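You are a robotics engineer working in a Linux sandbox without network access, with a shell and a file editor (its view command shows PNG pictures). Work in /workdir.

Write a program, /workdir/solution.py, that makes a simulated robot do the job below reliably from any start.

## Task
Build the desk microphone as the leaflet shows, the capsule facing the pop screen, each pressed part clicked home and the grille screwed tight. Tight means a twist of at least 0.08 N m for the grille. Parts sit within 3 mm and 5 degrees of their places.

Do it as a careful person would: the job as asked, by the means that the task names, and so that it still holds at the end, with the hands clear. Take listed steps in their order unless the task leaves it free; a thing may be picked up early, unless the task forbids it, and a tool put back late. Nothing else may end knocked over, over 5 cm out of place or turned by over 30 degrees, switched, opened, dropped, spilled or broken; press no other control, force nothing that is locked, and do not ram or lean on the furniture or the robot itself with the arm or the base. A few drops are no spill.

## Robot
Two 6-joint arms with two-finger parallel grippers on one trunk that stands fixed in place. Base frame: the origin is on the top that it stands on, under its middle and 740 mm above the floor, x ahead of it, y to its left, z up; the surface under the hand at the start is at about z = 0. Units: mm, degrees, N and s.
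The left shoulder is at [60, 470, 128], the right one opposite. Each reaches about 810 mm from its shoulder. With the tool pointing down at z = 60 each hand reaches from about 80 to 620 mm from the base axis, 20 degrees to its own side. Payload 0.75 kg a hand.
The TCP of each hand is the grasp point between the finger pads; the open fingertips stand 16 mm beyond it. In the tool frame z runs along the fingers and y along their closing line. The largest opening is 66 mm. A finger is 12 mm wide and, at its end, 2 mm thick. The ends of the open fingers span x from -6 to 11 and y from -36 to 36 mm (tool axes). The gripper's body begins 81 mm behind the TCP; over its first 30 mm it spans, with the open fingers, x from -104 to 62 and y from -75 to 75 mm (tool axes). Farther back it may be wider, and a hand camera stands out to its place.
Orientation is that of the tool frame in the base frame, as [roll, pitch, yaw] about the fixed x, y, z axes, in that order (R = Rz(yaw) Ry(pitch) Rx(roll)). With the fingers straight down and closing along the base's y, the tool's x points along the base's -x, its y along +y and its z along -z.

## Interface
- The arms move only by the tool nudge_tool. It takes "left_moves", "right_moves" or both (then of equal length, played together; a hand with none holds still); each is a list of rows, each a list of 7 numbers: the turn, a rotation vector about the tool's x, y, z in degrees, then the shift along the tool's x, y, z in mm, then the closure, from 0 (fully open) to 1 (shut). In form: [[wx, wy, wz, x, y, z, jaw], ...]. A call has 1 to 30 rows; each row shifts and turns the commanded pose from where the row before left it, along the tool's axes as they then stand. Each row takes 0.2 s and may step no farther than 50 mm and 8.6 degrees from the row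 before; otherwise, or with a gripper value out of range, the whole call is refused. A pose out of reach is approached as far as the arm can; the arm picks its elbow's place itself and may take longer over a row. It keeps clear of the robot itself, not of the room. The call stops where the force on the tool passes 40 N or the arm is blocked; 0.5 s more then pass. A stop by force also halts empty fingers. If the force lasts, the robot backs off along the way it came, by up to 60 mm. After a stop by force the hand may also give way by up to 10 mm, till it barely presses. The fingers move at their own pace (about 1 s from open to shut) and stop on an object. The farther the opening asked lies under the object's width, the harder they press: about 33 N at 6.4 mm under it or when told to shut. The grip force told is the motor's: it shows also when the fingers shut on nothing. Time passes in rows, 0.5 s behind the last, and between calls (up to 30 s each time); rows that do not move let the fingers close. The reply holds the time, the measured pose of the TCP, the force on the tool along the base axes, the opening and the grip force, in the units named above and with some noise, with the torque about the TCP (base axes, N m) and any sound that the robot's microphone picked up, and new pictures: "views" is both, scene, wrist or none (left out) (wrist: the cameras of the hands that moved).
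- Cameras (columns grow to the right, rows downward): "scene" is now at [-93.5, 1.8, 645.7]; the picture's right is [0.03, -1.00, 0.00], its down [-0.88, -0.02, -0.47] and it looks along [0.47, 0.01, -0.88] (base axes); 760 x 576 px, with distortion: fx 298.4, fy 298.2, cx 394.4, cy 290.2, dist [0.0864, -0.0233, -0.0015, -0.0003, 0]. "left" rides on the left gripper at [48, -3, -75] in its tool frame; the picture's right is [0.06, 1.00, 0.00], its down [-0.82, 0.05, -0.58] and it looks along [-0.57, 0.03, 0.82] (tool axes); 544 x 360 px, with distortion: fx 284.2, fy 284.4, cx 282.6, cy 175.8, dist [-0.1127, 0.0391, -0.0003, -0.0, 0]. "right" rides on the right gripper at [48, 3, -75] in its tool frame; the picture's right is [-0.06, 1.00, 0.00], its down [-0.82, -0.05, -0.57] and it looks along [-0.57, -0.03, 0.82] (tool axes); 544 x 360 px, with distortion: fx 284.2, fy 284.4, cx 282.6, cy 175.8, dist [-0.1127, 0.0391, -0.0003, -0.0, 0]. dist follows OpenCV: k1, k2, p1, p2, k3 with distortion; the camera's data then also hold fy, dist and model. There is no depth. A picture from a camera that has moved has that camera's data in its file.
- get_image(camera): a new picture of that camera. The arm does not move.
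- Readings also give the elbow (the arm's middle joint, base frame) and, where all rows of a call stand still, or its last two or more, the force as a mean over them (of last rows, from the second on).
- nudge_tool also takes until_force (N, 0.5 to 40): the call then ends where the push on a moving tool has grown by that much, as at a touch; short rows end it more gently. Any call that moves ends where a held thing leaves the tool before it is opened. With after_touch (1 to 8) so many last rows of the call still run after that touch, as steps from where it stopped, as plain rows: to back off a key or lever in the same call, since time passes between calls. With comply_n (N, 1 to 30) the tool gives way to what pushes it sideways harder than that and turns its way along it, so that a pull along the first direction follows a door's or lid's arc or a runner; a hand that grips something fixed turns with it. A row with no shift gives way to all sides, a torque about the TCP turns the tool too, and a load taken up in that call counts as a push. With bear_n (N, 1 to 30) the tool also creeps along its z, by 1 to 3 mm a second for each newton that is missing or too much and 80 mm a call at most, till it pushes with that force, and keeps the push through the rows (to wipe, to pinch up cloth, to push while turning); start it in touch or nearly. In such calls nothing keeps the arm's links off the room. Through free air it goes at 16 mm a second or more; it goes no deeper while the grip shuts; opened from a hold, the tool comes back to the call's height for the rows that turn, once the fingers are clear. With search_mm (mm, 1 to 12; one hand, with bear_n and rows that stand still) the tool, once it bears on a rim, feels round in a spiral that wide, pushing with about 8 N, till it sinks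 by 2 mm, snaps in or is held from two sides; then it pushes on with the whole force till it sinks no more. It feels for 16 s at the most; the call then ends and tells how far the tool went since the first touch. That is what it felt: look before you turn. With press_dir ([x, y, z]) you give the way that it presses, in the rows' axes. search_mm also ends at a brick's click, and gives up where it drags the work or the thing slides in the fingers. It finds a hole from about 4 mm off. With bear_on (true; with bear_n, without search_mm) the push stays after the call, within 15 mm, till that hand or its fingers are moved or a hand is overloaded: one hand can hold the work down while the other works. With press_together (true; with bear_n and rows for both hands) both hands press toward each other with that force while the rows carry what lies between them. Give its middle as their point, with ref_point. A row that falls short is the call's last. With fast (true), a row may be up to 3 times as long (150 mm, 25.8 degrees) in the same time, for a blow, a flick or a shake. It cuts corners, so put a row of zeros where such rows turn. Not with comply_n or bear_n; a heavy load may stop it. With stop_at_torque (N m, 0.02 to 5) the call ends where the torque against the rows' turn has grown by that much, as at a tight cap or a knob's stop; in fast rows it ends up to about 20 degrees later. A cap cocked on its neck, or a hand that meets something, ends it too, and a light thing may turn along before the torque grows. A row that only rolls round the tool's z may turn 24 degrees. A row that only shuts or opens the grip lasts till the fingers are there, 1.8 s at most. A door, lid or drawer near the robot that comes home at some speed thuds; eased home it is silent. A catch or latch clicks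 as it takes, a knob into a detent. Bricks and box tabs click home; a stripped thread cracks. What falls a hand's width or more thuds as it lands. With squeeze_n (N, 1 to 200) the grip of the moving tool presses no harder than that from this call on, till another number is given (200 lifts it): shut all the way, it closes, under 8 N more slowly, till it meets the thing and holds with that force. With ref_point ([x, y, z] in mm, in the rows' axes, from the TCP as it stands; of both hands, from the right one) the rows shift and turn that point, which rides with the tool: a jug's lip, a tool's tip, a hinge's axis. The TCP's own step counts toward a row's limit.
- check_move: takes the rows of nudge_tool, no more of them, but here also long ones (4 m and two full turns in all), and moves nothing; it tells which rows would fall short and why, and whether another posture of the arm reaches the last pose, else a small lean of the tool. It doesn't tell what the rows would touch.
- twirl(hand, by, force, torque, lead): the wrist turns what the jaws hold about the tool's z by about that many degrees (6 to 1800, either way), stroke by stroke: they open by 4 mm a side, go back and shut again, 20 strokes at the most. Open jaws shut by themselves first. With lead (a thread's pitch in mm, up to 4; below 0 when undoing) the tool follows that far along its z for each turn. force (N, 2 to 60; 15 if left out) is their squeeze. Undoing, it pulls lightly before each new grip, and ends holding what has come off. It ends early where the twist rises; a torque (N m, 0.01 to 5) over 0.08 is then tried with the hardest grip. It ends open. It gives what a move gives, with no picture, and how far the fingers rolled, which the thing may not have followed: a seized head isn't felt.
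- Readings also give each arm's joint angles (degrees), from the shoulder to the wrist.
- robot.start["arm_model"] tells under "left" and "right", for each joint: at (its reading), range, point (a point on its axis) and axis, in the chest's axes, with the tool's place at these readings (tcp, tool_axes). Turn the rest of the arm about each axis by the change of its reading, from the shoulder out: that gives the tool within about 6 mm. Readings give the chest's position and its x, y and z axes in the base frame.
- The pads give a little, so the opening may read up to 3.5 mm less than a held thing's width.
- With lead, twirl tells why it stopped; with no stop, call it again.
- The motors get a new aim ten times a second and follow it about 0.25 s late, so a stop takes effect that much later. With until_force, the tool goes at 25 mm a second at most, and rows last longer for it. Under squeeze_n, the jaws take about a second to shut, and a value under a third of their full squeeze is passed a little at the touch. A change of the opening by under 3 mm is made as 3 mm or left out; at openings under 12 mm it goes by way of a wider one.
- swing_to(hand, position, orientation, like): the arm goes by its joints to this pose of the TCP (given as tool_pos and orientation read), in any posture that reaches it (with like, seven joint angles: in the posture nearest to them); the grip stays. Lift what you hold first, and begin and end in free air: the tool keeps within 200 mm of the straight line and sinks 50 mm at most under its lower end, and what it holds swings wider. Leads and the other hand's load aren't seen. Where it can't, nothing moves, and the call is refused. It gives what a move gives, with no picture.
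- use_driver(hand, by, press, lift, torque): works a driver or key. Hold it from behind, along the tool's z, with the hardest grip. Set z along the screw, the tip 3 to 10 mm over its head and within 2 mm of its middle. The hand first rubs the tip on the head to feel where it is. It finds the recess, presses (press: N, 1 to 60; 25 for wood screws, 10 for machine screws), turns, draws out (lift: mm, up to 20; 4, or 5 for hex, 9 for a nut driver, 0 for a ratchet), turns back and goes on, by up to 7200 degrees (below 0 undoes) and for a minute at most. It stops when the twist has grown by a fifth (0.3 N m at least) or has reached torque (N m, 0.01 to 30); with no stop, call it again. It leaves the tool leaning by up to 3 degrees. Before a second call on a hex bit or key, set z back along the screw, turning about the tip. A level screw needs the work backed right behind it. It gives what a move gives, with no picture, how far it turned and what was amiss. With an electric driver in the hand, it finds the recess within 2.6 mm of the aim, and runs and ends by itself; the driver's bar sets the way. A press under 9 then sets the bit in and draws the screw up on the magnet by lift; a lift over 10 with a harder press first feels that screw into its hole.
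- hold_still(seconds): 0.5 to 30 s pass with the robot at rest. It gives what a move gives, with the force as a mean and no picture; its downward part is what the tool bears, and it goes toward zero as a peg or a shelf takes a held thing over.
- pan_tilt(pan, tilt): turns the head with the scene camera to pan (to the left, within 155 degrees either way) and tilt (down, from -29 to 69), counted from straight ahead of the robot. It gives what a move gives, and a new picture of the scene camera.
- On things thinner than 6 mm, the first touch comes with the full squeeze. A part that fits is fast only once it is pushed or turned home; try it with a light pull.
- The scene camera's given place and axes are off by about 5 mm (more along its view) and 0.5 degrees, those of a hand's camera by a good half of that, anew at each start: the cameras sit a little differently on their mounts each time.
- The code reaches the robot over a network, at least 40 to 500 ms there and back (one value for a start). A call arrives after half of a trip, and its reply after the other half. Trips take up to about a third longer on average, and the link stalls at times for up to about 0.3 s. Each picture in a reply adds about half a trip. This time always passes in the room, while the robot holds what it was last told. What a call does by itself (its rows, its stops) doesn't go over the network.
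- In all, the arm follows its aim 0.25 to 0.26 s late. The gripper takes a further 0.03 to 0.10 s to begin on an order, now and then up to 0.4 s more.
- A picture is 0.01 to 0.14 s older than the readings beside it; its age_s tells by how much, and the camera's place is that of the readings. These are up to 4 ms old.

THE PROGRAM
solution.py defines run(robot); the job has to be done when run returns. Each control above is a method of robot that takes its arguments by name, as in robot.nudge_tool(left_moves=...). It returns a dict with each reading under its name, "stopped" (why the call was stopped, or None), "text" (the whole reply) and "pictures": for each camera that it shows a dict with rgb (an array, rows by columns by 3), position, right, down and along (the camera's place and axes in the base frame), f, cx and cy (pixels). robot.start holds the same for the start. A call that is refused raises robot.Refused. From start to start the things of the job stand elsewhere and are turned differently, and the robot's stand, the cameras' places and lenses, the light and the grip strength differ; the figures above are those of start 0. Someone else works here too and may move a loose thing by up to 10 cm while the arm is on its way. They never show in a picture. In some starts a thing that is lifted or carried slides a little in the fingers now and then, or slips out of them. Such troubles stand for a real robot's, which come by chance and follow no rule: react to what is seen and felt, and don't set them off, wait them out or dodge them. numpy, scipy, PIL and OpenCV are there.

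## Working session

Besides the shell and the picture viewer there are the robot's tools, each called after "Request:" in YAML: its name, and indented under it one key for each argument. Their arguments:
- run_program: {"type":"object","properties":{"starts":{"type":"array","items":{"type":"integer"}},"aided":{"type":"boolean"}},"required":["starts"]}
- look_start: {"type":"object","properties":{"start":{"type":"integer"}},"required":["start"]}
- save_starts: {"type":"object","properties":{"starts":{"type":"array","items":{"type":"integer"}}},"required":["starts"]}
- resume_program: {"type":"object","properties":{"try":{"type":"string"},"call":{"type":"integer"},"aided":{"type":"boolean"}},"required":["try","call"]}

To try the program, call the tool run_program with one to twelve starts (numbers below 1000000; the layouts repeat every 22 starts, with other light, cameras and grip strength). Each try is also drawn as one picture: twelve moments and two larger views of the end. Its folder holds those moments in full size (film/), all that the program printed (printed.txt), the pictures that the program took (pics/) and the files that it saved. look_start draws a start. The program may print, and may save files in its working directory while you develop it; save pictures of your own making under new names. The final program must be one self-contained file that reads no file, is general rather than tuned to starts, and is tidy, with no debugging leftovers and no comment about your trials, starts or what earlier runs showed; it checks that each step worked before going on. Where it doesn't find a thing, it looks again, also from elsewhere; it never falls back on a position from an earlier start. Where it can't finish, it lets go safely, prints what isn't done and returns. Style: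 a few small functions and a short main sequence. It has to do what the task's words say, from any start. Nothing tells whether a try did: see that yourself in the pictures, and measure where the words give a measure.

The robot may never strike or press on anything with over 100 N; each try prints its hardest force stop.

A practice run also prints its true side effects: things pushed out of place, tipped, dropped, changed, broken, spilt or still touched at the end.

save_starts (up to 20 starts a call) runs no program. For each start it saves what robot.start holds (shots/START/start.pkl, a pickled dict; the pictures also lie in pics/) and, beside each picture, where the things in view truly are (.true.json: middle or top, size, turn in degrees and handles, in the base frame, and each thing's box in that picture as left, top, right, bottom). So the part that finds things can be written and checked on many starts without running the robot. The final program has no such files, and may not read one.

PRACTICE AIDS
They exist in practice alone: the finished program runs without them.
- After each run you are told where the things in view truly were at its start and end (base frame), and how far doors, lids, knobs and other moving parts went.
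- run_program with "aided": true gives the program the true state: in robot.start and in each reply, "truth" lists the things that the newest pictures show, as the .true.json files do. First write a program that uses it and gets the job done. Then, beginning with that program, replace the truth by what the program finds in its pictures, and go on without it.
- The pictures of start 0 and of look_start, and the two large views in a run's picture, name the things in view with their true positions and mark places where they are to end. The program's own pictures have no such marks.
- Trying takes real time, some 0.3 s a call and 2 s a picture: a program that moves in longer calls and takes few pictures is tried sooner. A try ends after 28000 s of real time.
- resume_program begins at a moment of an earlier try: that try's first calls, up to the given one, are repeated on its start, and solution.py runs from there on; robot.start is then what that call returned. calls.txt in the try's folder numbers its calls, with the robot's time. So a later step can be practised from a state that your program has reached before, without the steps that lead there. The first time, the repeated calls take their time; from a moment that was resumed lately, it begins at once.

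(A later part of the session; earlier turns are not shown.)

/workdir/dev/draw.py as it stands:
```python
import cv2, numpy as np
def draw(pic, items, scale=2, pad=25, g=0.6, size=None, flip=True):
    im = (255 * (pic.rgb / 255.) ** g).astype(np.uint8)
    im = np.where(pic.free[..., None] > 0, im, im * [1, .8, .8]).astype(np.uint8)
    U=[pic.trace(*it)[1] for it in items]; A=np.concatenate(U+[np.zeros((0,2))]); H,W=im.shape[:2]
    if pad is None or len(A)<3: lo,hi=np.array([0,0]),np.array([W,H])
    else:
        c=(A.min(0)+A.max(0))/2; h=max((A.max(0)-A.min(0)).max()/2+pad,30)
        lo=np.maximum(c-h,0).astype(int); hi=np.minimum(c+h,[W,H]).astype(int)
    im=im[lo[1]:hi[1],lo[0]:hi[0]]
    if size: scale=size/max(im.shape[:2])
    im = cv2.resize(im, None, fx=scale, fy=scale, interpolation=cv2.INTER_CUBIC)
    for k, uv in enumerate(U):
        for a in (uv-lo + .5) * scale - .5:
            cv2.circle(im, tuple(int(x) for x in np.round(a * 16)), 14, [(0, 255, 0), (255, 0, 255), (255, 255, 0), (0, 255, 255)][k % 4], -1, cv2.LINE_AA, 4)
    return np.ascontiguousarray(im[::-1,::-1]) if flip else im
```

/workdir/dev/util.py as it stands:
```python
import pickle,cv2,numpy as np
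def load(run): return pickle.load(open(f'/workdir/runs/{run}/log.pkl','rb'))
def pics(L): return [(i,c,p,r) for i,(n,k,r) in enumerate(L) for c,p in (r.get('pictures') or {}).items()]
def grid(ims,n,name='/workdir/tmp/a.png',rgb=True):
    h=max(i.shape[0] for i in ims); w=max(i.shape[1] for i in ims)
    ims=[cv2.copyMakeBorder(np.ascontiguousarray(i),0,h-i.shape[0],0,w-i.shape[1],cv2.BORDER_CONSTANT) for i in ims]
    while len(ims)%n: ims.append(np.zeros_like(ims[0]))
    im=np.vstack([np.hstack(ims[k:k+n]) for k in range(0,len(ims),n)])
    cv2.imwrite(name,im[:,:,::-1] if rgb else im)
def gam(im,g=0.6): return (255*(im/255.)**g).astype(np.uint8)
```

```bash
cd /workdir; cat src/75_finding* src/50_belief*; cat dev/harness.py
```

```text
# ---------------------------------------------------------------- finding things in a picture

GRID = 3  # mm between the places that are tried
PLACES = np.stack(np.meshgrid(np.arange(-360, 660, GRID), np.arange(-540, 540, GRID), [0.0]), -1)[:, :, 0]
LIKELY, SURE = 0.2, 0.3  # the scores from which a find is worth a closer look, and is taken without one
HEAD_VIEWS = (0, 69), (0, 45), (50, 65), (-50, 65), (150, 65)


def oddness(means, tint):
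    """How unlike a tint the means of Picture.tints are; about 1 is still the same."""
    looks = np.concatenate([means[..., :3], np.sqrt(abs(means[..., 3:4] - means[..., :1] ** 2))], -1)
    return np.linalg.norm((looks - tint) / ([0.3, 0.08, 0.1, 0.15] + np.abs(tint) * [0.25, 0.5, 0.6, 0.2]), axis=-1)


def box_sum(image, mm):
    return cv2.boxFilter(image, -1, (int(mm / GRID) | 1,) * 2, normalize=False)


class Search:
    """The search for one thing in one picture.

    Colours and bare table round about tell where to try, the outline tells whether it is there.
    In a hand's picture it keeps to the surroundings of the aim, the point that was looked at.
    """

    def __init__(self, bench, picture, thing, aim=None):
        self.bench, self.picture, self.thing, self.aim, self.view = bench, picture, thing, aim, inv(picture.camera)
        self.others = others = bench.fixed() + bench.solids([thing, *bench.parts] if thing is bench.rack else [thing])
        self.cover, self.places = moved(others, self.view), PLACES.copy()
        plates = moved(bench.foot.shape[:1], bench.foot.pose()) if bench.foot in bench.standing and thing.astray else []
        for plate in plates:
            self.places[plate.distance(PLACES + 10 * Z) < 0, 2] = PLATE
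        screens = [solid for solid in others if not any((solid.frame == plate.frame).all() for plate in plates)]
        self.open = picture.free * (1 - self.shade(screens))
        near = self.pixels(PLACES[np.linalg.norm(PLACES - [200, 0, 0], axis=-1) < 330])
        u, v = near[picture.shows(near)].round().astype(int).T
        table = self.open[v, u] * (1 - self.shade(plates)[v, u]) > 0
        self.tints = picture.tints((v[table], u[table]) if table.sum() > 100 else picture.free > 0)
        grey = np.exp(-((self.tints[..., :3] / np.float32([0.9, 0.16, 0.16])) ** 2).sum(-1) ** 2)
        smooth = 1 - cv2.dilate(picture.edge_maps().max(0), np.ones((2, 2))) ** 10
        self.bare = np.maximum(grey, self.shade(plates)) * smooth

    def shade(self, solids):
        return cv2.dilate(self.picture.silhouette(solids, self.view), np.ones((5, 5))).astype(np.float32)

    def pixels(self, points):
        seen = apply(self.view, points.reshape(-1, 3))
        return np.where(seen[:, 2:] > 40, self.picture.project(seen), -9).reshape(*points.shape[:-1], 2)

    def span(self, T, mm):
        """How many pixels so many mm are at T."""
        return int(mm * self.picture.lens[0, 0] / np.linalg.norm((self.view @ T)[:3, 3])) + 1

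    def proposals(self, rest, count):
        """The places that suit the thing best."""
        size = np.ptp(apply(rest, self.thing.points()), axis=0)
        width, around = 0.9 * np.sqrt(size[0] * size[1]), size[:2].max() + 0.7 * size[2] + 6
        at = self.pixels(self.places + size[2] / 2 * Z).astype(np.float32)
        seen, tints, bare = (cv2.remap(image, at, None, cv2.INTER_LINEAR)
                             for image in (self.open, self.tints * self.open[..., None], self.bare * self.open))
        area = box_sum(seen, width) + 0.01
        rim, bare_rim = (box_sum(image, around + 24) - box_sum(image, around) + 5 for image in (seen, bare))
        odd = 0.6 * oddness(box_sum(tints, width) / area[..., None], self.thing.tint) + 2 * (1 - area / area.max()) ** 2
        odd += 2 * (1 - bare_rim / rim) + 3 * (box_sum(bare, width) / area) ** 2
        for place in self.thing.not_at:
            odd[np.linalg.norm(PLACES[..., :2] - place, axis=-1) < 25] = np.inf
        if self.aim is not None:
            aside = np.linalg.norm((PLACES - self.aim)[..., :2], axis=-1)
            odd[aside > 180] = np.inf
            yield self.places[np.unravel_index(aside.argmin(), aside.shape)]
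        for _ in range(count):
            row, column = np.unravel_index(odd.argmin(), odd.shape)
            if odd[row, column] < 3.3:
                yield self.places[row, column]
            cv2.circle(odd, (int(column), int(row)), int(0.9 * width / GRID), 9, -1)

    def rate(self, T, reach):
        """Slides the thing from T onto the edges near by: its score and its pose, at the same height."""
        shape, eye = [*self.thing.shape, *self.thing.grain], self.picture.camera[:3, 3]
        votes, seen = self.picture.slide(shape, self.view @ T, reach, self.cover)
        middle = self.thing.points().mean(0)
        before, after = apply(T, [middle])[0], apply(self.picture.camera @ seen, [middle])[0]
        return votes, pose(eye + (after - eye) * (before - eye)[2] / (after - eye)[2] - before) @ T

    def in_view(self, T):
        """The share of its outline that shows if the thing is at T."""
        seen, shape = self.view @ T, self.thing.shape
        return self.picture.trace(shape, seen, self.cover)[3].sum() / outline(shape, inv(seen)[:3, 3])[2].sum()

    def judge(self, T, reach=3):
        """How surely the thing is at T, by its outline, its colours and what is round it, with that pose trimmed."""
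        votes, T = self.rate(T, reach)
        inside = self.picture.silhouette(self.thing.shape, self.view @ T)
        rim = (cv2.dilate(inside, np.ones((15, 15))) - cv2.dilate(inside, np.ones((7, 7)))) * self.open
        if not inside.any() or votes <= 0:
            return 0, T
        odd = oddness(np.average(self.tints[inside > 0], 0, self.open[inside > 0] + 0.02), self.thing.tint)
        alone = ((rim * self.bare).sum() + 20) / (rim.sum() + 20)
        return votes * np.sqrt(self.in_view(T)) * np.exp(-odd ** 2 / 6) * (0.25 + 0.75 * alone), T

    def has_room(self, T, height):
        """Whether all else leaves room for the thing at T, at that height above its lowest point."""
        points = apply(T, self.thing.points())
        core = (0.7 * points + 0.3 * points.mean(0)) * [1, 1, 0] + (points[:, 2].min() + height) * Z
        return all(solid.distance(core).min() > 0 for solid in self.others)

    def on_table(self, rest):
        """Poses in which the thing may rest in that way."""
        radius = np.linalg.norm(np.ptp(apply(rest, self.thing.points())[:, :2], axis=0)) / 2
        for place in self.proposals(rest, 3 if radius > 70 else 6):
            pixels = self.span(pose(place), radius)
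            step = np.clip(300 / pixels, 8, 15)
            tries = [self.rate(T, int(0.6 * pixels) + 4) for T in self.turned(pose(place) @ rest, rest, step)]
            for _, T in sorted(tries, key=lambda t: -t[0])[:3]:
                finer = T @ inv(rest) @ turn(Z, step / 3 * np.arange(-2, 3)) @ rest
                yield max((self.rate(F, int(0.1 * pixels) + 2) for F in finer), key=lambda t: t[0])[1]

    def turned(self, T, rest, step):
        """All the different poses that come of turning the thing on the spot."""
        span = 360 / len(self.thing.turns) if abs(rest[2, 2]) > 0.9 else 360
        return T @ inv(rest) @ turn(Z, np.arange(0, span, step)) @ rest

    def finds(self):
        """What was found, the likeliest first: scores, poses, and the parts of the poses that are the rests."""
        bench, thing, upright = self.bench, self.thing, []
        if thing.berth is not None and bench.rack in bench.standing:
            upright += [T for T in bench.rack.pose() @ turn(Z, HALF_TURN) @ thing.berth if self.has_room(T, 25)]
        if thing.astray:
            upright += [bench.foot.pose() @ thing.seat @ shift(z=z) for z in (1, thing.depth)]
        finds = [(*self.judge(T, self.span(T, 15)), shift(z=T[2, 3])) for T in upright
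                 if all(np.linalg.norm(T[:2, 3] - place) > 25 for place in thing.not_at)]
        for rest in thing.rests():
            finds += [(*self.judge(T), rest) for T in self.on_table(rest) if self.has_room(T, 5)]
        if thing is bench.leaflet:
            finds = [(score, T, rest) for score, T, rest in finds if T[:3, 1] @ T[:3, 3] > 0]  # it faces the robot
        return sorted(finds, key=lambda find: -find[0] * (0.8 if lean(find[1]) > 150 else 1))

    def sharpen(self, T, rest):
        """In a close picture: the score and the pose of the best fit near T."""
        A = np.column_stack([between(rest, twist(v) @ rest) for v in np.eye(6)])
        covariance = A * np.square([0.3, 0.3, 5, 3, 3, 0.5]) @ A.T
        quality, seen, _ = self.thing.fit(self.picture, self.view @ T, covariance, self.cover, 6)
        T = self.picture.camera @ seen
        return np.sqrt(quality * self.judge(T, 1)[0]), T


def notice(bench, picture, thing, needed, aim=None):
    """Searches a picture for a thing and notes where it is; tells whether it was found."""
    for score, T, rest in Search(bench, picture, thing, aim).finds()[:1]:
        if score > needed:
            bench.place(thing, T, rest, 6)
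            thing.score = score if aim is None else 0
            return True
    return False


def still_there(bench, picture, thing):
    """Whether a picture from the head leaves no doubt that a thing is where it was."""
    if thing not in bench.standing:
        return False
    search = Search(bench, picture, thing)
    if search.in_view(thing.pose()) < 0.5 or (thing in bench.parts and bench.seated(thing)):
        return True
    before, thing.score = thing.score, search.judge(thing.pose(), 5)[0]
    return thing.score > max(0.7 * before, 0.15)


def head_picture(bench, pan, tilt):
    """A picture from the head, whose camera is set right by the foot once the hands have measured that."""
    picture = Picture(bench.robot.pan_tilt(pan=pan, tilt=tilt)['pictures']['scene'])
    if bench.foot in bench.standing and bench.foot.spot.sigma[0] < 4:
        score, T = Search(bench, picture, bench.foot).judge(bench.foot.pose(), 9)
        if score > max(0.8 * bench.foot.score, SURE):
            picture.camera[:3, 3] += (bench.foot.pose() - T)[:3, 3]
    return picture


def survey(bench):
    """Parks the arms and turns the head until every loose thing is either where it was or found anew."""
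    for arm in bench.arms:
        bench.park(arm)
    picture = functools.cache(lambda view: head_picture(bench, *view))
    held = [arm.load for arm in bench.arms]
    parts = [thing for thing in bench.loose if thing in bench.parts and thing not in held]
    for group in ([bench.foot, bench.leaflet, bench.rack], parts):
        missing = [thing for thing in group if not still_there(bench, picture(HEAD_VIEWS[0]), thing)]
        for view, needed in itertools.product(HEAD_VIEWS, (0.5, 0.4, SURE, LIKELY)):
            missing = [thing for thing in missing if not notice(
                bench, picture(view), thing, max(needed, SURE * (thing in (bench.foot, bench.rack))))]
    bench.standing = [thing for thing in bench.standing if thing not in missing]


def approach(bench, arms, point, distance, thing=None, margin=25):
    """Brings the camera of the handiest arm to look at a point, at a thing from a new side; gives that arm."""
    views = [(cost + np.linalg.norm(point - arm.shoulder) / 60, arm, T) for arm in arms
             for cost, T in bench.viewpoints(arm, point, distance, thing, margin)[:12]]
    for _, arm, T in sorted(views, key=lambda view: view[0]):
        if permitted(bench, arm, T):
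            if thing:
                thing.views += (T,)
            bench.go(arm, T, margin)
            return arm
    return None


def sweep(bench, parts):
    """Looks all over the table with the hands' cameras for those of the parts that the head does not see."""
    for aim in np.array(list(itertools.product((320, 60), (-330, -110, 110, 330), [0.0]))):
        missing = [part for part in parts if part not in bench.standing]
        arm = missing and approach(bench, bench.arms, aim, 320)
        if arm:
            picture = arm.picture()
            for part in missing:
                notice(bench, picture, part, SURE, aim)


def inspect(bench, part):
    """Looks closely at a part, from further sides while in doubt; tells whether it is there, or near by."""
    aim, searches, guesses = part.middle(), [], []
    for needed in (0.42, 0.25, LIKELY):
        arm = approach(bench, bench.arms, aim, 170 + np.ptp(part.points()) / 2, part)
        if arm is None:
            break
        search = Search(bench, arm.picture(), part, aim)
        searches.append(search)
        guesses += [(search.sharpen(T, rest)[1], rest) for _, T, rest in search.finds()[:6]]
        scores = [np.mean([each.sharpen(*guess)[0] for each in searches]) for guess in guesses]
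        if max(scores, default=0) > needed:
            bench.place(part, *guesses[np.argmax(scores)], 3)
            if bench.look(arm, part, search.picture):
                return True
    return False


def locate(bench, part):
    """Makes sure of where everything is, and of the foot and the part exactly."""
    survey(bench)
    if bench.foot.spot.sigma[0] > 4:
        arm = approach(bench, bench.arms, bench.foot.middle(), 260, bench.foot)
        if not (arm and bench.look(arm, bench.foot)):
            raise Trouble('the foot is not where it seemed to be')
    if bench.holder() or (bench.seated(part) and not part.astray):
        return
    sweep(bench, [part])
    if part not in bench.standing:
        part.astray, part.not_at = True, ()
        raise Trouble(f'the {part.name} is nowhere to be seen')
    seemed = part.middle()[:2]
    if not inspect(bench, part):
        part.not_at += (seemed,)
        bench.standing.remove(part)
        raise Trouble(f'the {part.name} is not where it seemed to be')


# ---------------------------------------------------------------- what is known, and how well

class Belief:
    """One Kalman filter over the errors of the arms and the spots of the things."""

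    NOISE = np.diag(np.array([0.15, 0.15, 0.1, 0.25, 0.25, 0.3]) ** 2)

    def __init__(self):
        self.mean, self.covariance = np.zeros(0), np.zeros((0, 0))

    def unknown(self, value, sigma):
        index = len(self.mean) + np.arange(len(sigma))
        self.mean = np.r_[self.mean, value]
        self.covariance = np.pad(self.covariance, (0, len(sigma)))
        self.covariance[index, index] = np.square(sigma)
        return Unknown(self, index)

    def predict(self, model, unknowns):
        """The pose that model() gives, how it depends on the unknowns, and its covariance."""
        T, J = model(), np.zeros((6, len(self.mean)))
        for k in np.concatenate([u.index for u in unknowns]):
            self.mean[k] += 0.01
            J[:, k] = between(T, model()) / 0.01
            self.mean[k] -= 0.01
        return T, J, J @ self.covariance @ J.T + self.NOISE

    def learn(self, model, unknowns, seen, covariance):
        """Takes in that the predicted pose, sharpened by a picture, has become seen."""
        before = self.mean.copy()
        for _ in range(3):
            T, J, S = self.predict(model, unknowns)
            gain = self.covariance @ J.T @ inv(S)
            self.mean = before + gain @ (between(T, seen) + J @ (self.mean - before))
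        self.covariance = self.covariance - gain @ (S - covariance) @ gain.T


class Unknown:
    def __init__(self, belief, index):
        self.belief, self.index = belief, index

    @property
    def value(self):
        return self.belief.mean[self.index]

    @property
    def sigma(self):
        return np.sqrt(self.belief.covariance[self.index, self.index])

    def reset(self, value, sigma):
        self.belief.mean[self.index] = value
        self.belief.covariance[self.index] = self.belief.covariance[:, self.index] = 0
        self.loosen(sigma)

    def loosen(self, sigma):
        self.belief.covariance[self.index, self.index] += np.square(sigma)




# ================================================================ development harness
import pickle, os, sys, time, traceback, glob
sys.path.insert(0, '/workdir/dev')
from draw import draw
np.set_printoptions(precision=2, suppress=True, linewidth=220)
TRUE = {'foot': 'microphone foot', 'rack': 'parts rack', 'leaflet': 'microphone leaflet'}
class Rec:
    def __init__(s, robot):
        s._r = robot; s.start = robot.start; s.Refused = robot.Refused; s.n = 0; s.t = robot.start['time']; s.truth = {}; s.note(robot.start); s.log = []; s.last=robot.start
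    def note(s, r):
        for t in r.get('truth') or []: s.truth[t['name']] = t
    def __getattr__(s, n):
        if n.startswith('__'): raise AttributeError(n)
        f = getattr(s._r, n)
        def g(**k):
            if s.n > 1150: raise SystemError('too many calls')
            try: r = f(**k)
            except s.Refused as e: say('REFUSED', n, e); s.n += 1; raise
            s.n += 1; s.t = r.get('time', s.t); s.note(r); s.last=r
            s.log.append((n, k, {a: b for a, b in r.items() if a != 'pictures'}))
            if r.get('heard'): say('   SOUND', r['heard'])
            if n == 'twirl': say('   twirl', r[k['hand'] + '_tool_pos'], r['stopped'], r.get('fingers rolled'))
            elif r.get('stopped'): say('   STOPPED', r['stopped'])
            return r
        return g
REC = None; FITS = []; SEARCHES = []
LOGF = None
def say(*a):
    global LOGF
    LOGF = LOGF or open('dev.txt', 'w')
    _print(f'[{REC.n} {REC.t:.0f}]' if REC else '', *a, file=LOGF, flush=True)
_print = print
def print(*a): say('PRINT', *a); _print(f'[{REC.n}]', *a)
def picdata(p): return dict(png=cv2.imencode('.png', p.rgb)[1], free=np.packbits(p.free), lens=p.lens, dist=p.distortion, camera=p.camera.copy())
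def coverdata(cover): return [(c.round,c.half,c.frame,c.bore,c.mark) for c in cover]
_fit = Picture.fit
def fit(self, shape, prior, covariance, cover=(), tries=40):
    t = time.process_time(); out = _fit(self, shape, prior, covariance, cover, tries)
    if tries != 40: return out
    fr = sys._getframe(2); name = getattr(sys._getframe(1).f_locals.get('self'), 'name', '?')
    say(f'  fit{len(FITS)} {fr.f_code.co_name} {name} q={out[0]:.2f} d', between(prior, out[1]), 'prior', np.sqrt(np.diag(covariance)).round(1), f'{time.process_time()-t:.1f}s')
    im = draw(self, [(shape, out[1], cover)], size=400, pad=20)
    cv2.putText(im, f'{len(FITS)} {name} {out[0]:.2f}', (4, 16), 0, .55, (255, 255, 0), 1, cv2.LINE_AA)
    os.makedirs('fits', exist_ok=True); cv2.imwrite(f'fits/{len(FITS):03d}.jpg', im[..., ::-1])
    FITS.append(dict(picdata(self), name=name, fn=fr.f_code.co_name, prior=prior, cov=covariance, out=out, cover=coverdata(cover), n=REC.n))
    return out
Picture.fit = fit
traced_slot = Picture.slot_turn
def slot_turn(self, *a):
    r = traced_slot(self, *a)
    if sys._getframe(2).f_code.co_name != 'sharpen': say('      slot', r)
    return r
Picture.slot_turn = slot_turn
def truth_of(thing): return REC.truth.get(TRUE.get(thing.name, thing.name))
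def miss(thing, T=None):
    t = truth_of(thing)
    if t is None: return '?'
    p = apply(thing.pose() if T is None else T, thing.points()); d = (p.min(0) + p.max(0)) / 2 - t['centre']
    return f'{np.linalg.norm(d[:2]):.0f}' + ('!!' if np.linalg.norm(d[:2]) > 20 and thing.name != 'leaflet' else '')
def wrap(main):
    def run(robot):
        global REC
        REC = Rec(robot)
        try: main(REC)
        except Exception: say(traceback.format_exc()); _print(traceback.format_exc()[-900:])
        pickle.dump(FITS, open('fits.pkl', 'wb')); pickle.dump(REC.log, open('calls.pkl', 'wb'))
        _print('calls', REC.n, 'time', REC.t, 'cpu', round(time.process_time()))
    return run
Rec.__getstate__ = lambda s: {}
def traced(owner, name, after=None, before=None):
    f = owner[name] if isinstance(owner, dict) else getattr(owner, name)
    def g(*a, **k):
        if before: before(*a, **k)
        r = f(*a, **k)
        if after: after(r, *a, **k)
        return r
    if isinstance(owner, dict): owner[name] = g
    else: setattr(owner, name, g)
G = globals(); AIM = [None]
def _cmd(r, arm, commands, **k):
    extra = [l for l in arm.reply['text'].split('\n') if not re.match(r'(left_|right_|time|chest|head|left joints|right joints|truth|stops so far)', l) and l.strip()]
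    if AIM[0] is not None:
        T, p = AIM[0]; say('     ', sys._getframe(2).f_code.co_name, 'off', apply(arm.tool(), [p])[0] - apply(T, [p])[0], 'rot', between(T, arm.tool())[:3].round(1), 'F', arm.force, 'op', arm.opening, *extra)
    elif extra and 'views' not in k: say('     ', *extra)
traced(Arm, 'command', _cmd)
def _aim(arm, T, p=PAD, *a, **k): AIM[0] = (T, p)
def _noaim(*a, **k): AIM[0] = None
traced(Arm, 'settle', _noaim, _aim)
traced(Arm, 'press', _noaim, lambda arm, p, depth, *a, **k: (_aim(arm, shift(z=-depth) @ arm.tool(), p), say('    press', round(depth, 1))))
traced(Arm, 'follow', None, _noaim)
traced(Arm, 'grip', lambda r, arm, o, **k: say('    grip', round(o, 1), '->', arm.opening, arm.reply[arm.side + '_grasp_force']))
def show(w): return f'{w.cost:.1f} {w.arm.side} w{w.grasp.width} tip {w.tip} tilt {lean(w.start @ turn(X, 180)):.0f} {lean(w.goal @ turn(X, 180)):.0f} {w.arm.solve(w.start).round()} {w.arm.solve(w.goal).round()} to {w.goal[:3, 3].round()}'
traced(G, 'plan', lambda w, b, p, **k: say('  plan', show(w)))
for _n in ('pick', 'set_down', 'fit_on', 'push_home', 'screw_down', 'inspect', 'locate'):
    traced(G, _n, None, lambda b, p, *a, _n=_n: say(' ' + _n.upper(), p.name))
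traced(G, 'sweep', None, lambda b, ps: [p for p in ps if p not in b.standing] and say(' SWEEP', [p.name for p in ps if p not in b.standing]))
def _best(r, s):
    r = r[0] if r else (0,)
    if r[0] > 0.1: say(f'    search {s.thing.name} {r[0]:.2f} at', r[1][:3, 3].round(), f'lean {lean(r[1]):.0f} miss', miss(s.thing, r[1]))
    else: say(f'    search {s.thing.name} {r[0]:.2f}')
traced(Search, 'finds', _best)
traced(Bench, 'place', lambda r, b, t, T, rest, sg: sg == 3 and say('    placed', t.name, T[:3, 3].round(), f'lean {lean(T):.0f} miss', miss(t)))
traced(G, 'still_there', lambda r, b, p, t: r or t not in b.standing or say(f'    doubt {t.name} {t.score:.2f} miss', miss(t)))
HEAD = []
def _head(p, b, pan, tilt):
    say('   head', pan, tilt); HEAD.append((p, REC.n))
traced(G, 'head_picture', _head, lambda *a: _noaim())
def _survey(r, b):
    say('  survey', ' '.join(f'{t.name.split()[-1]}:' + (f'{t.score:.2f}/{miss(t)}' if t in b.standing else 'NONE') for t in b.loose))
    p, n = HEAD[0]; HEAD.clear(); os.makedirs('heads', exist_ok=True)
    cv2.imwrite(f'heads/{n:04d}.jpg', draw(p, [(t.solids(), inv(p.camera) @ t.pose()) for t in b.standing], scale=2, pad=None, flip=False)[..., ::-1])
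traced(G, 'survey', _survey)
def _seated(r, b, p):
    if p in b.standing and sys._getframe(2).f_code.co_name == 'advance' and np.linalg.norm((p.pose() - b.foot.pose() @ p.seat)[:3, 3]) < 40:
        say('   seated', r, 'home', p.home, between(b.foot.pose() @ b.seat(p, p.pose()), p.pose()))
traced(Bench, 'seated', _seated)
traced(Bench, 'join', lambda r, b, p: say('  JOINED', p.name, truth_of(p) and {k: v for k, v in truth_of(p).items() if k in ('centre', 'yaw', 'size')}))
class Pk(pickle.Pickler):
    def persistent_id(s, o):
        if o is REC: return 'REC'
        if isinstance(o, type) and G.get(o.__name__) is o and o.__name__ != 'Rotation': return o.__name__
class Up(pickle.Unpickler):
    def persistent_load(s, n): return G[n]
def checkpoint(bench, part):
    for arm in bench.arms: arm.reply = {a: b for a, b in arm.reply.items() if a != 'pictures'}
    k = bench.parts.index(part)
    with open(f'ck{k}.pkl', 'wb') as f: Pk(f).dump((bench, k, REC.n, REC.t))
    say(f'==== {k} {part.name}')
traced(G, 'install', None, checkpoint)
def restore(robot):
    """the newest checkpoint whose arms stand as the robot does now"""
    for path in sorted(glob.glob('/workdir/runs/*/ck*.pkl'), key=os.path.getmtime)[::-1][:900]:
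        try: bench, k, n, t = Up(open(path, 'rb')).load()
        except Exception: continue
        if all(np.abs(np.array(a.reply[a.side + '_tool_pos']) - robot.start[a.side + '_tool_pos']).max() < 15 for a in bench.arms) and abs(t - robot.start['time']) < 1:
            robot.n = n; say('restored', path)
            for old, new in zip([bench.foot, *bench.parts], [make_foot(), *make_parts()]):
                if old in bench.parts[k:]:
                    for key, v in new.__dict__.items():
                        if key not in ('spot', 'rest', 'home', 'fitted', 'laid', 'astray', 'not_at', 'score', 'views'): setattr(old, key, v)
            return bench, k
    raise Exception('no checkpoint')
_run = run
def main(robot):
    if robot.start['time'] == 0: return _run(robot)
    bench, k = restore(robot)
    try:
        for part in bench.parts[k:k + UPTO]: install(bench, part)
    except Trouble as t: print('Stopped', t)
    clear_hands(bench)
UPTO = 11
run = wrap(main)
```

```bash
cd /workdir; cat src/40_parts*; cat dev/load.py dev/brief.py dev/fits.py
```

```text
# ---------------------------------------------------------------- the things of the job

PAD = np.array([3.0, 0, 9])  # the middle of the finger pads in the tool frame
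TIP = np.array([4.5, 0, 12.3])  # where they take hold of something that lies flat
END = np.array([4.4, 0, 16])  # the end of the shut fingers
WIDEST, SPARE = 66, 16  # how far the fingers open, and how much wider than a part
ANY_TURN = np.arange(0, 360, 15)
HALF_TURN = np.array([0, 180])
ANY_SIDE = range(0, 180, 15)
UPRIGHT, SLANTED, FLAT = (0, 15, -15, 30, -30), (45, -45, 55, -55), (65, -65, 75, -75, 90, -90)
BEYOND = (105, -105, 120, -120)
POST, SHAFT, SOCKET = shift(35, 0), shift(-12, -32), shift(-60, 0)
PLATE = 18  # the height of the foot's plate


@dataclass(eq=False)
class Grasp:
    pose: np.ndarray  # of the tool, in the frame of the part
    width: float
    cost: float = 0

    @property
    def opening(self):
        return min(self.width + SPARE, WIDEST) if self.width else 0


def pinches(lowest, width, tilts=UPRIGHT, sides=(0,), frame=np.eye(4), cost=0, at=PAD):
    """Grasps across a part's axis whose fingertips stay above lowest."""
    return [Grasp(frame @ shift(z=lowest + 7 * np.cos(np.radians(t)) + 6.5 * abs(np.sin(np.radians(t))))
                  @ turn(Z, side) @ turn(Y, 180 + t) @ shift(*-at), width, cost + (abs(t) - abs(tilts[0])) / 25)
            for side in sides for t in tilts]


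def rim_pinches(tilts, rolls=(0,)):
    """Grasps across the capsule's disc, which lies flat at first."""
    return [Grasp(shift(z=28.8) @ turn(X, roll) @ turn(Y, 180 + way * t) @ shift(*-TIP), 32)
            for t in tilts for roll in rolls for way in (1, -1)]


def overturned(height):
    return shift(z=height) @ turn(X, 180)


@dataclass(eq=False)
class Thing:
    """Something on the bench. Its frame has z up, as it stands in the finished microphone."""
    name: str
    shape: list
    turns: np.ndarray  # the turns about z that leave it the same
    tint: tuple  # how much lighter, redder and bluer than the table it looks, and how patchy
    tips: tuple = (0,)  # by how much it can be tipped over and rest on the table, the usual way first
    seat: np.ndarray = None  # its pose on the foot
    depth: float = 0  # how far it slides onto its seat
    above: float = 0  # how much higher it has to pass on its way there
    clicks: bool = False
    screws: bool = False
    grasps: list = ()  # for putting it in place
    spare: list = ()  # for turning it over
    squeeze: float = 200
    play: float = 4  # how far above its seat it may stand until it is pressed or screwed home
    berth: np.ndarray = None  # its pose in the rack, if it comes there
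    slot: tuple = ()  # the height and the length of the slot in its top
    grain: list = ()  # lines that its reflections run along
    rolls: tuple = ()  # by how much it may have rolled over sideways after a fall

    # what is found out about it
    home: bool = False  # whether it was heard to click or felt to be tight
    fitted: tuple = ()  # the solids of the parts that it bears
    laid: tuple = ()  # the tip in which it was laid down
    astray: bool = False  # whether it may have fallen, any way up
    not_at: tuple = ()  # places where it only seemed to be
    views: tuple = ()  # the tool poses from which it was looked at
    score: float = 0  # how well it showed from the head
    rest: np.ndarray = None  # its pose relative to its spot
    spot: object = None  # x, y, yaw, and how far it is raised and leans

    def pose(self):
        x, y, yaw, z, *leaning = self.spot.value
        return shift(x, y, z) @ turn(Z, yaw) @ twist([*leaning, 0, 0, 0, 0]) @ self.rest

    def solids(self):
        return [*self.shape, *self.fitted]

    def points(self):
        return np.vstack([apply(solid.frame, solid.corners()) for solid in self.shape])

    def middle(self):
        return apply(self.pose(), self.points()).mean(0)

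    def fit(self, picture, prior, covariance, cover, tries=40):
        """As Picture.fit, with the turn taken from the slot where there is one."""
        quality, T, covariance = picture.fit(self.solids(), prior, covariance, cover, tries)
        if self.slot:
            T = T @ turn(Z, picture.slot_turn(T @ shift(z=self.slot[0]), self.slot[1], cover))
        return quality, T, covariance

    def plainness(self):
        """A key to sort by: colourful things are easier to find than grey ones, and large ones than small ones."""
        return np.abs(self.tint[:3]).sum() < 0.4, -np.ptp(self.points(), axis=0).prod()

    def turn_shows(self, tip):
        """Whether its turn about its own axis is known well enough when it is tipped over by so much."""
        return tip < 30 or 0 not in self.tips or len(self.turns) > 2

    def resting(self, tip, axis=Y):
        """Its pose on the table, tipped over by so much, with its middle over the origin."""
        points = apply(turn(axis, tip), self.points())
        middle = (points.min(0) + points.max(0)) / 2
        return shift(-middle[0], -middle[1] * axis[0], -points[:, 2].min() * (tip != 0)) @ turn(axis, tip)

    def rests(self):
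        """The ways in which it may now rest on the table."""
        if self.astray:
            return [self.resting(tip) for tip in self.tips] + [self.resting(roll, X) for roll in self.rolls]
        return [self.resting(tip) for tip in self.laid or self.tips[:self.berth is None]]


def make_foot():
    return Thing('foot', [
        Solid((180.3, 110.3), 2.2, 19, bevel=5, crease=0), Solid(12, 19, 59.7, POST, weight=0.5, base=0),
        Solid((8.1, 8.1), 59.7, 73.7, POST, base=0), Solid(10.9, 19, 20.3, SHAFT, weight=0.5),
        Solid(5.9, 20.3, 29, SHAFT, weight=0.5, base=0), Solid((18.1, 18.1), 19, 33.6, SOCKET, weight=0.7, base=0.3),
        Solid((9.2, 9.2), 33.6, 33.6, SOCKET)], np.array([0]), (-0.75, -0.05, 0.1, 0.2))


def make_rack():
    return Thing('rack', [Solid((150, 60), 0, 20)], HALF_TURN, (-0.2, 0.2, -0.25, 0.25))


def make_leaflet():
    sheet = shift(0, -96) @ turn(X, -27)
    return Thing('leaflet', [Solid((420, 4), 0, 297, sheet, crease=0),
                             Solid((110, 68), 2, 2, sheet @ shift(140, 0, 44) @ turn(X, 90), weight=0.5)],
                 np.array([0]), (0.1, 0, 0, 0.6))


def make_parts():
    """The parts in the order of the leaflet."""
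    disc, ring = shift(z=28.8) @ turn(Y, 90), shift(z=159.4) @ turn(Y, 90)
    return [
        Thing('gain knob', [Solid(22.5, 0, 17.4, crease=0), Solid(18.3, 17.4, 17.4)],
              ANY_TURN, (-0.05, 0.1, -0.3, 0.25), (0, 90, 180), SHAFT @ shift(z=20.2), depth=9, clicks=True,
              grasps=pinches(3, 23),
              spare=pinches(1.5, 23, SLANTED + FLAT) + pinches(1.5, 23, SLANTED, frame=overturned(17.4))),
        Thing('stem tube', [Solid(22, 0, 29.6, bore=13.1)],
              ANY_TURN, (-0.35, 0, 0, 0.3), (0, 90), POST @ shift(z=18), depth=56,
              grasps=pinches(10, 22), spare=pinches(9, 22, SLANTED + FLAT)),
        Thing('rubber damper', [Solid(38, 0, 12.2, bore=13.1)],
              ANY_TURN, (-0.45, 0.75, -0.1, 0.3), (0, 90), POST @ shift(z=47.3), depth=26.7, squeeze=11,
              grasps=pinches(1.5, 38), spare=pinches(1.5, 38, SLANTED + FLAT)),
        Thing('bottom cup', [Solid(49.9, 0, 7.8), Solid(43, 7.8, 24.5, base=0.3), Solid(39.9, 26, 26),
                             Solid((2.3, 27), 24.7, 24.7, weight=2.5)],
              HALF_TURN, (-0.1, -0.03, 0.04, 0.25), (0, 101, 180), POST @ shift(z=60), depth=14, clicks=True,
              slot=(25.4, 27), grasps=pinches(10, 43, sides=ANY_SIDE),
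              spare=pinches(9.5, 43, SLANTED + FLAT, ANY_SIDE) + pinches(12, 50, SLANTED, ANY_SIDE, overturned(26))),
        Thing('circuit board', [Solid((1.6, 26), 0, 62, bevel=0.2, crease=0.3),
                                Solid((11.7, 17.7), 35.7, 54, crease=0.5)],
              HALF_TURN, (-0.6, 0.4, -0.2, 0.3), (88,), POST @ shift(z=78), depth=8, clicks=True, play=3,
              berth=shift(-55, 0, 6.2),
              grasps=pinches(38, 26, UPRIGHT + SLANTED + FLAT, at=TIP) + pinches(39, 12, sides=(90,), cost=6),
              spare=pinches(38, 26, BEYOND, at=TIP)),
        Thing('brass band', [Solid(53.1, 0, 10.3, bore=44)],
              ANY_TURN, (-0.5, 0.08, -0.25, 0.25), (0, 90), POST @ shift(z=68), depth=18, above=56,
              grasps=pinches(1.5, 53), spare=pinches(1.5, 53, SLANTED + FLAT)),
        Thing('body sleeve', [Solid(49.9, 0, 63.5, bore=43.9)],
              ANY_TURN, (-0.8, -0.6, 0.13, 0.5), (0, 90), POST @ shift(z=78), depth=8, above=56,
              grasps=pinches(38, 50), spare=pinches(26, 50, SLANTED + FLAT)),
        Thing('capsule deck', [Solid(43, 0, 6.5, weight=0.3), Solid(50.3, 6.5, 16), Solid(41.7, 16, 23.3, base=0.3),
                               Solid((4.8, 13), 23, 23, weight=5)],
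              HALF_TURN, (-1.05, 0, 0.07, 0.25), (0, 90, 180), POST @ shift(z=135), depth=7, clicks=True,
              slot=(23, 15), grasps=pinches(7, 50, sides=ANY_SIDE),
              spare=pinches(4, 50, SLANTED + FLAT, ANY_SIDE) + pinches(4, 50, SLANTED, ANY_SIDE, overturned(23.3))),
        Thing('capsule', [Solid(31.8, -6.1, 6.1, disc, crease=0.5), Solid((11.9, 17.9), 7.1, 13.8, crease=0.5),
                          Solid((4.2, 12), 0, 7.1, crease=0.5), Solid(24.6, 6.1, 6.1, disc, weight=0.5),
                          Solid(24.6, 6.1, 6.1, disc @ turn(Y, 180), weight=0.5)],
              HALF_TURN, (-0.25, 0.15, -0.55, 0.3), (90,), POST @ shift(z=151.3), depth=7, clicks=True,
              rolls=(71,), grasps=rim_pinches((45, 60, 75)) + pinches(20, 12, SLANTED + FLAT, (90,), cost=1),
              spare=rim_pinches((75, 90, 105, 120), (0, 25, -25))),
        Thing('grille', [Solid(50, -13.2, 0, turn(X, 180), bore=42), Solid(49, 1, 65, bevel=14.5, crease=0, base=0)],
              ANY_TURN, (-0.2, 0, 0.03, 0.45), (90, 0), POST @ shift(z=151), depth=10, above=38, screws=True, play=6.5,
              grain=[Wire(apply(turn(Z, ANY_TURN[::2]), [[24.5, 0, 18], [24.5, 0, 54]]))],
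              grasps=pinches(24, 49, UPRIGHT + SLANTED + FLAT)),
        Thing('pop screen', [Solid((8, 8), 0, 14), Solid((13.8, 13.8), 14, 43.6, crease=0.4),
                             Solid(6.9, 43.6, 114, base=0), Solid(92.5, -4.5, 4.5, ring, bevel=4.5, crease=0)],
              HALF_TURN, (-0.8, -0.03, 0.1, 0.3), (91,), SOCKET @ shift(z=19.6), depth=14, clicks=True,
              berth=shift(50, 0, 6.2),
              grasps=pinches(26, 14, SLANTED + FLAT, (0, 90)) + pinches(26, 14, SLANTED + FLAT, cost=3, at=TIP)
              + [grasp for z in (47, 67, 87) for grasp in pinches(z, 7, SLANTED + FLAT, ANY_SIDE, cost=z / 20)],
              spare=pinches(26, 14, BEYOND, (90,), at=TIP) + pinches(26, 14, BEYOND, at=TIP))]


import sys,glob,pickle; sys.path.insert(0,'/workdir/dev')
from util import *
from mock import Mock
for f in sorted(glob.glob('/workdir/src/*.py')): exec(compile(open(f).read(),f,'exec'))
np.set_printoptions(precision=2, suppress=True, linewidth=200)
from draw import draw
LAY=pickle.load(open('/workdir/dev/layouts.pkl','rb'))
def repic(f):
    c=f['camera']; L=f['lens']
    p=Picture(dict(rgb=cv2.imdecode(f['png'],1),right=c[:3,0],down=c[:3,1],along=c[:3,2],position=c[:3,3],f=L[0,0],fy=L[1,1],cx=L[0,2],cy=L[1,2],dist=f['dist']))
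    p.free=np.unpackbits(f['free'])[:p.free.size].reshape(p.free.shape); return p
def recover(f):
    out=[]
    for rnd,half,frame,bore,mark in f['cover']:
        s=object.__new__(Solid); s.round,s.half,s.frame,s.bore,s.mark=rnd,half,frame,bore,mark; out.append(s)
    return out
def fits(*runs): return [f for r in runs for d in glob.glob(f'/workdir/runs/{r}*') for f in pickle.load(open(d+'/fits.pkl','rb'))]
from scipy.spatial import cKDTree
def bundle(make,d,F,fixed=(),its=6,cov=None,show=None):
    d=np.array(d,float); free=[k for k in range(len(d)) if k not in fixed]
    views=[[repic(f),f['out'][1],f['cov'] if cov is None else cov,f['prior'],recover(f)] for f in F]
    for it in range(its):
        A=np.eye(len(free))*.3; b=np.zeros(len(free)); Q=[]
        sh=make(*d); alt=[make(*(d+1e-3*np.eye(len(d))[k])) for k in free]
        for v in views:
            pic,T,C,P,cv=v
            q,T,_=pic.refine(sh,T,P,C,(4,3,2,1.5,1.2) if it in (0,2) else (2,1.5,1.2),cv); v[1]=T; Q.append(q)
            p,uv,n,w0=pic.trace(sh,T,cv)
            if len(p)<10 or q<.25: continue
            sp=1.5 if it>1 else 3
            off,st=pic.nearest_edges(uv,n,sp); w=w0*st/(1+(off/sp)**2)**2
            J=np.einsum('ni,nij->nj',n,pic.motion(T,p)); D=[]
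            for a in alt:
                p2=outline(a,inv(T)[:3,3])[0]; dist,k=cKDTree(p2).query(p)
                D.append(np.where(dist<.005,((pic.project(apply(T,p2[k]))-uv)*n).sum(1)/1e-3,0))
            D=np.array(D).T; Hi=inv(J.T*w@J+4*inv(C)); r=off-J@Hi@(J.T*w@off-4*inv(C)@between(P,T)); D2=D-J@Hi@(J.T*w@D)
            A+=D.T*w@D2; b+=D.T*w@r
        d[free]+=np.linalg.solve(A,b)
    import inspect
    print(', '.join(f'{n}={x:.2f}' for n,x in zip(inspect.signature(make).parameters,d)),'| q',np.mean(Q).round(2),np.min(Q).round(2))
    return [draw(v[0],[(make(*d),v[1],v[4])],size=330,pad=8) for v in views],d,views
TRUE = {'foot': 'microphone foot', 'rack': 'parts rack', 'leaflet': 'microphone leaflet'}
def usual(th): return shift(z=6.2) if th.name in ('circuit board', 'pop screen') else th.resting(th.tips[0])
def shot(n):
    s=pickle.load(open(f'/workdir/shots/{n}/start.pkl','rb'))
    tr={t['name']:t for t in json.load(open(glob.glob(f'/workdir/shots/{n}/pics/*scene.true.json')[0]))['things']}
    return s,tr
import json,os
def filepic(path):
    d=json.load(open(path+'.json')); d['rgb']=cv2.imread(path+'.png')[...,::-1].copy(); return Picture(d)
class _Up(pickle.Unpickler):
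    def persistent_load(s,n): return None if n=='REC' else globals()[n]
def ck(run,k):
    b=_Up(open(glob.glob(f'/workdir/runs/{run}')[0]+f'/ck{k}.pkl','rb')).load()
    for old,new in zip([b[0].foot,b[0].leaflet,b[0].rack,*b[0].parts],[make_foot(),make_leaflet(),make_rack(),*make_parts()]):
        for key,v in new.__dict__.items():
            if key not in ('spot','rest','home','fitted','laid','astray','not_at','score','views'): setattr(old,key,v)
    return b
import sys,re,glob
# brief.py RUN part [max lines]: condensed log of one part
d=glob.glob(f'/workdir/runs/{sys.argv[1]}')[0]; on=False; out=[]; last=None; pr=[]
for l in open(d+'/dev.txt'):
    l=l.rstrip()
    if '====' in l: on=l.split('====')[1].split()[0]==sys.argv[2]
    if not on or 'search' in l and 'head' or 'survey' in l or '  head ' in l or 'grip' in l and 'grip 0' not in l: continue
    m=re.search(r'settle off (\[.*?\]) rot (\[.*?\])',l)
    if m: last=m[1]+m[2]; continue
    m=re.search(r'press off \[(.*?)\].*F \[(.*?)\]',l)
    if m:
        o=[float(x) for x in m[1].split()]; F=[float(x) for x in m[2].split()]
        pr.append(f'({o[0]:.1f},{o[1]:.1f}){o[2]:.1f}/{F[2]:.0f}'+'*'*('snap' in l)); continue
    if pr: out.append('      '+' '.join(pr)); pr=[]
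    if re.search(r'    press \S+$',l): out.append(re.sub(r'\s+',' ',l+' settled '+str(last))); continue
    m=re.search(r'(fit\d+) (\w+) (.*) q=(\S+) d (\[.*?\]) prior \[(.*?)\]',l)
    if m:
        if m[2]=='check_hold' and max(float(x) for x in m[6].split())>2.6: out[-1]+=f' /{m[4]}'; continue
        out.append(f'{m[1]} {m[2][:4]} {m[3].split()[-1]} {m[4]} '+' '.join(f'{float(x):.1f}' for x in m[5][1:-1].split())); continue
    out.append(re.sub(r'\s+',' ',l)[:200])
print('\n'.join(out[:int(sys.argv[3]) if len(sys.argv)>3 else 60]))
import sys,glob; sys.path.insert(0,'/workdir/dev')
from util import *
run=glob.glob(f'/workdir/runs/{sys.argv[1]}*')[0]; fs=sorted(glob.glob(run+'/fits/*.jpg'))
idx=eval(sys.argv[2]) if len(sys.argv)>2 else range(len(fs)); n=int(sys.argv[3]) if len(sys.argv)>3 else 6; sz=int(sys.argv[4]) if len(sys.argv)>4 else 270
ims=[cv2.imread(fs[k]) for k in idx if k<len(fs)]
grid([cv2.resize(i,None,fx=sz/400,fy=sz/400,interpolation=cv2.INTER_AREA) for i in ims],n,rgb=False)
```

```bash
cd /workdir; awk '/==== 7/{on=1} on' runs/028_start18/dev.txt | grep -v "settle off\|press off" | cut -c1-220 | sed -n '1,200p' | awk 'NR>60' | head -120
```

```text
[472 790]     placed capsule deck [283. 131.  25.] lean 90 miss 2
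[472 790]   fit162 look capsule deck q=0.48 d [-0.06  0.01 -0.   -0.   -0.05  0.01] prior [4.  0.2 0.2 0.6 3.2 3.1] 0.4s
[472 790]       slot 0
[474 790]   plan 11.1 left w50 tip 0 tilt 47 45 [ 34.  15. 127.  72.  47.  76.] [ 93.  19. 120. -46.  67. 140.] to [176. 159.  22.]
[474 790]  PICK capsule deck
[477 806]   fit163 look capsule deck q=0.31 d [ 0.06 -0.09 -0.    0.61  0.68  0.82] prior [0.8 0.3 0.3 0.8 3.2 3.2] 0.3s
[477 806]       slot 76.5
[478 811]       the left forearm leant on something, up to 8 N
[479 813]    STOPPED stopped in row 4 (left hand): the force on the tool passed its limit at 45 N (the readings are from after the stop); the commanded pose is now the measured one
[479 813] PRINT Trying again: the left arm was stopped.
[479 813]  LOCATE capsule deck
[482 820]    head 0 69
[482 820]     doubt foot 0.05 miss 67!!
[482 820]     doubt leaflet 0.18 miss 69
[482 820]     search foot 0.38 at [161. -26.   0.] lean 0 miss 5
[482 820]     search leaflet 0.51 at [537.  10.   0.] lean 0 miss 24
[482 820]     search foot 0.38 at [161. -26.   0.] lean 0 miss 5
[482 820]     search foot 0.38 at [161. -26.   0.] lean 0 miss 5
[482 820]     doubt capsule deck 0.00 miss 45!!
[482 820]     search capsule deck 0.51 at [283. 128.  25.] lean 90 miss 3
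[482 820]   survey foot:0.38/5 leaflet:0.51/24 rack:0.60/2 screen:0.74/3 deck:0.51/3 capsule:0.57/5 grille:0.49/9
[486 834]   fit164 look foot q=0.09 d [ -0.02  -0.02   4.66 -13.72 -16.87  -0.1 ] prior [0.2 0.2 4.  6.1 6.1 0.8] 1.8s
[486 834] PRINT Trying again: the foot is not where it seemed to be.
[486 834]  LOCATE capsule deck
[489 842]    head 0 69
[489 842]   survey foot:0.37/5 leaflet:0.50/24 rack:0.60/2 screen:0.74/3 deck:0.52/3 capsule:0.57/5 grille:0.49/9
[493 849]   fit165 look foot q=0.07 d [-0.02  0.    0.29 -0.85  0.67  0.04] prior [0.2 0.2 4.  6.1 6.1 0.9] 1.7s
[493 849] PRINT Trying again: the foot is not where it seemed to be.
[493 849]  LOCATE capsule deck
[496 858]    head 0 69
[496 858]   survey foot:0.36/5 leaflet:0.50/24 rack:0.60/2 screen:0.74/3 deck:0.51/3 capsule:0.57/5 grille:0.49/9
[500 863]   fit166 look foot q=0.05 d [ 0.01 -0.01 -0.21  1.45 -0.77  0.01] prior [0.2 0.2 4.  6.1 6.1 0.8] 1.6s
[500 863] PRINT Trying again: the foot is not where it seemed to be.
[500 863]  LOCATE capsule deck
[503 870]    head 0 69
[503 870]   survey foot:0.37/5 leaflet:0.50/24 rack:0.60/2 screen:0.74/3 deck:0.51/3 capsule:0.57/5 grille:0.49/9
[507 877]   fit167 look foot q=0.07 d [-0.01 -0.    0.18  0.02  0.45 -0.02] prior [0.3 0.3 4.  6.1 6.1 0.9] 1.7s
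[507 877] PRINT Trying again: the foot is not where it seemed to be.
[507 877]  LOCATE capsule deck
[510 885]    head 0 69
[510 885]   survey foot:0.37/5 leaflet:0.50/24 rack:0.60/2 screen:0.74/3 deck:0.52/3 capsule:0.56/5 grille:0.50/9
[514 893]   fit168 look foot q=0.08 d [ 0.01  0.01 -1.43 -0.31  0.63  0.07] prior [0.2 0.2 4.  6.1 6.1 0.9] 1.5s
[514 893] PRINT Trying again: the foot is not where it seemed to be.
[514 893]  LOCATE capsule deck
[518 904]    head 0 69
[518 904]   survey foot:0.37/5 leaflet:0.50/24 rack:0.60/2 screen:0.74/3 deck:0.51/3 capsule:0.57/5 grille:0.49/9
[523 910]   fit169 look foot q=0.04 d [ 0.   -0.   -0.22  0.37 -0.2   0.02] prior [0.2 0.2 4.  6.1 6.1 0.8] 1.8s
[523 910] PRINT Trying again: the foot is not where it seemed to be.
[523 910]  LOCATE capsule deck
[526 918]    head 0 69
[526 918]   survey foot:0.37/5 leaflet:0.50/24 rack:0.59/2 screen:0.74/3 deck:0.51/3 capsule:0.56/5 grille:0.49/9
[531 925]   fit170 look foot q=0.10 d [-0.01 -0.04 -0.53 -1.09 -1.24 -0.15] prior [0.2 0.3 4.  6.1 6.1 1.1] 1.6s
[531 925] PRINT Trying again: the foot is not where it seemed to be.
[531 925]  LOCATE capsule deck
[534 933]    head 0 69
[534 933]   survey foot:0.37/5 leaflet:0.50/24 rack:0.60/2 screen:0.74/3 deck:0.51/3 capsule:0.57/5 grille:0.49/9
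[538 940]   fit171 look foot q=0.06 d [ 0.01  0.01 -0.63  0.38 -0.15  0.09] prior [0.3 0.3 4.  6.1 6.1 1. ] 1.6s
[538 940] PRINT Trying again: the foot is not where it seemed to be.
[538 940]  LOCATE capsule deck
[541 948]    head 0 69
[541 948]   survey foot:0.38/5 leaflet:0.50/24 rack:0.60/2 screen:0.74/3 deck:0.51/3 capsule:0.56/5 grille:0.49/9
[545 956]   fit172 look foot q=0.12 d [ 0.    0.04 -3.95  0.01 -8.33  0.09] prior [0.2 0.2 4.  6.1 6.1 1. ] 1.6s
[545 956] PRINT Trying again: the foot is not where it seemed to be.
[545 956] PRINT Stopped: the capsule deck could not be fitted. Not fitted: capsule deck, capsule, grille, pop screen
```

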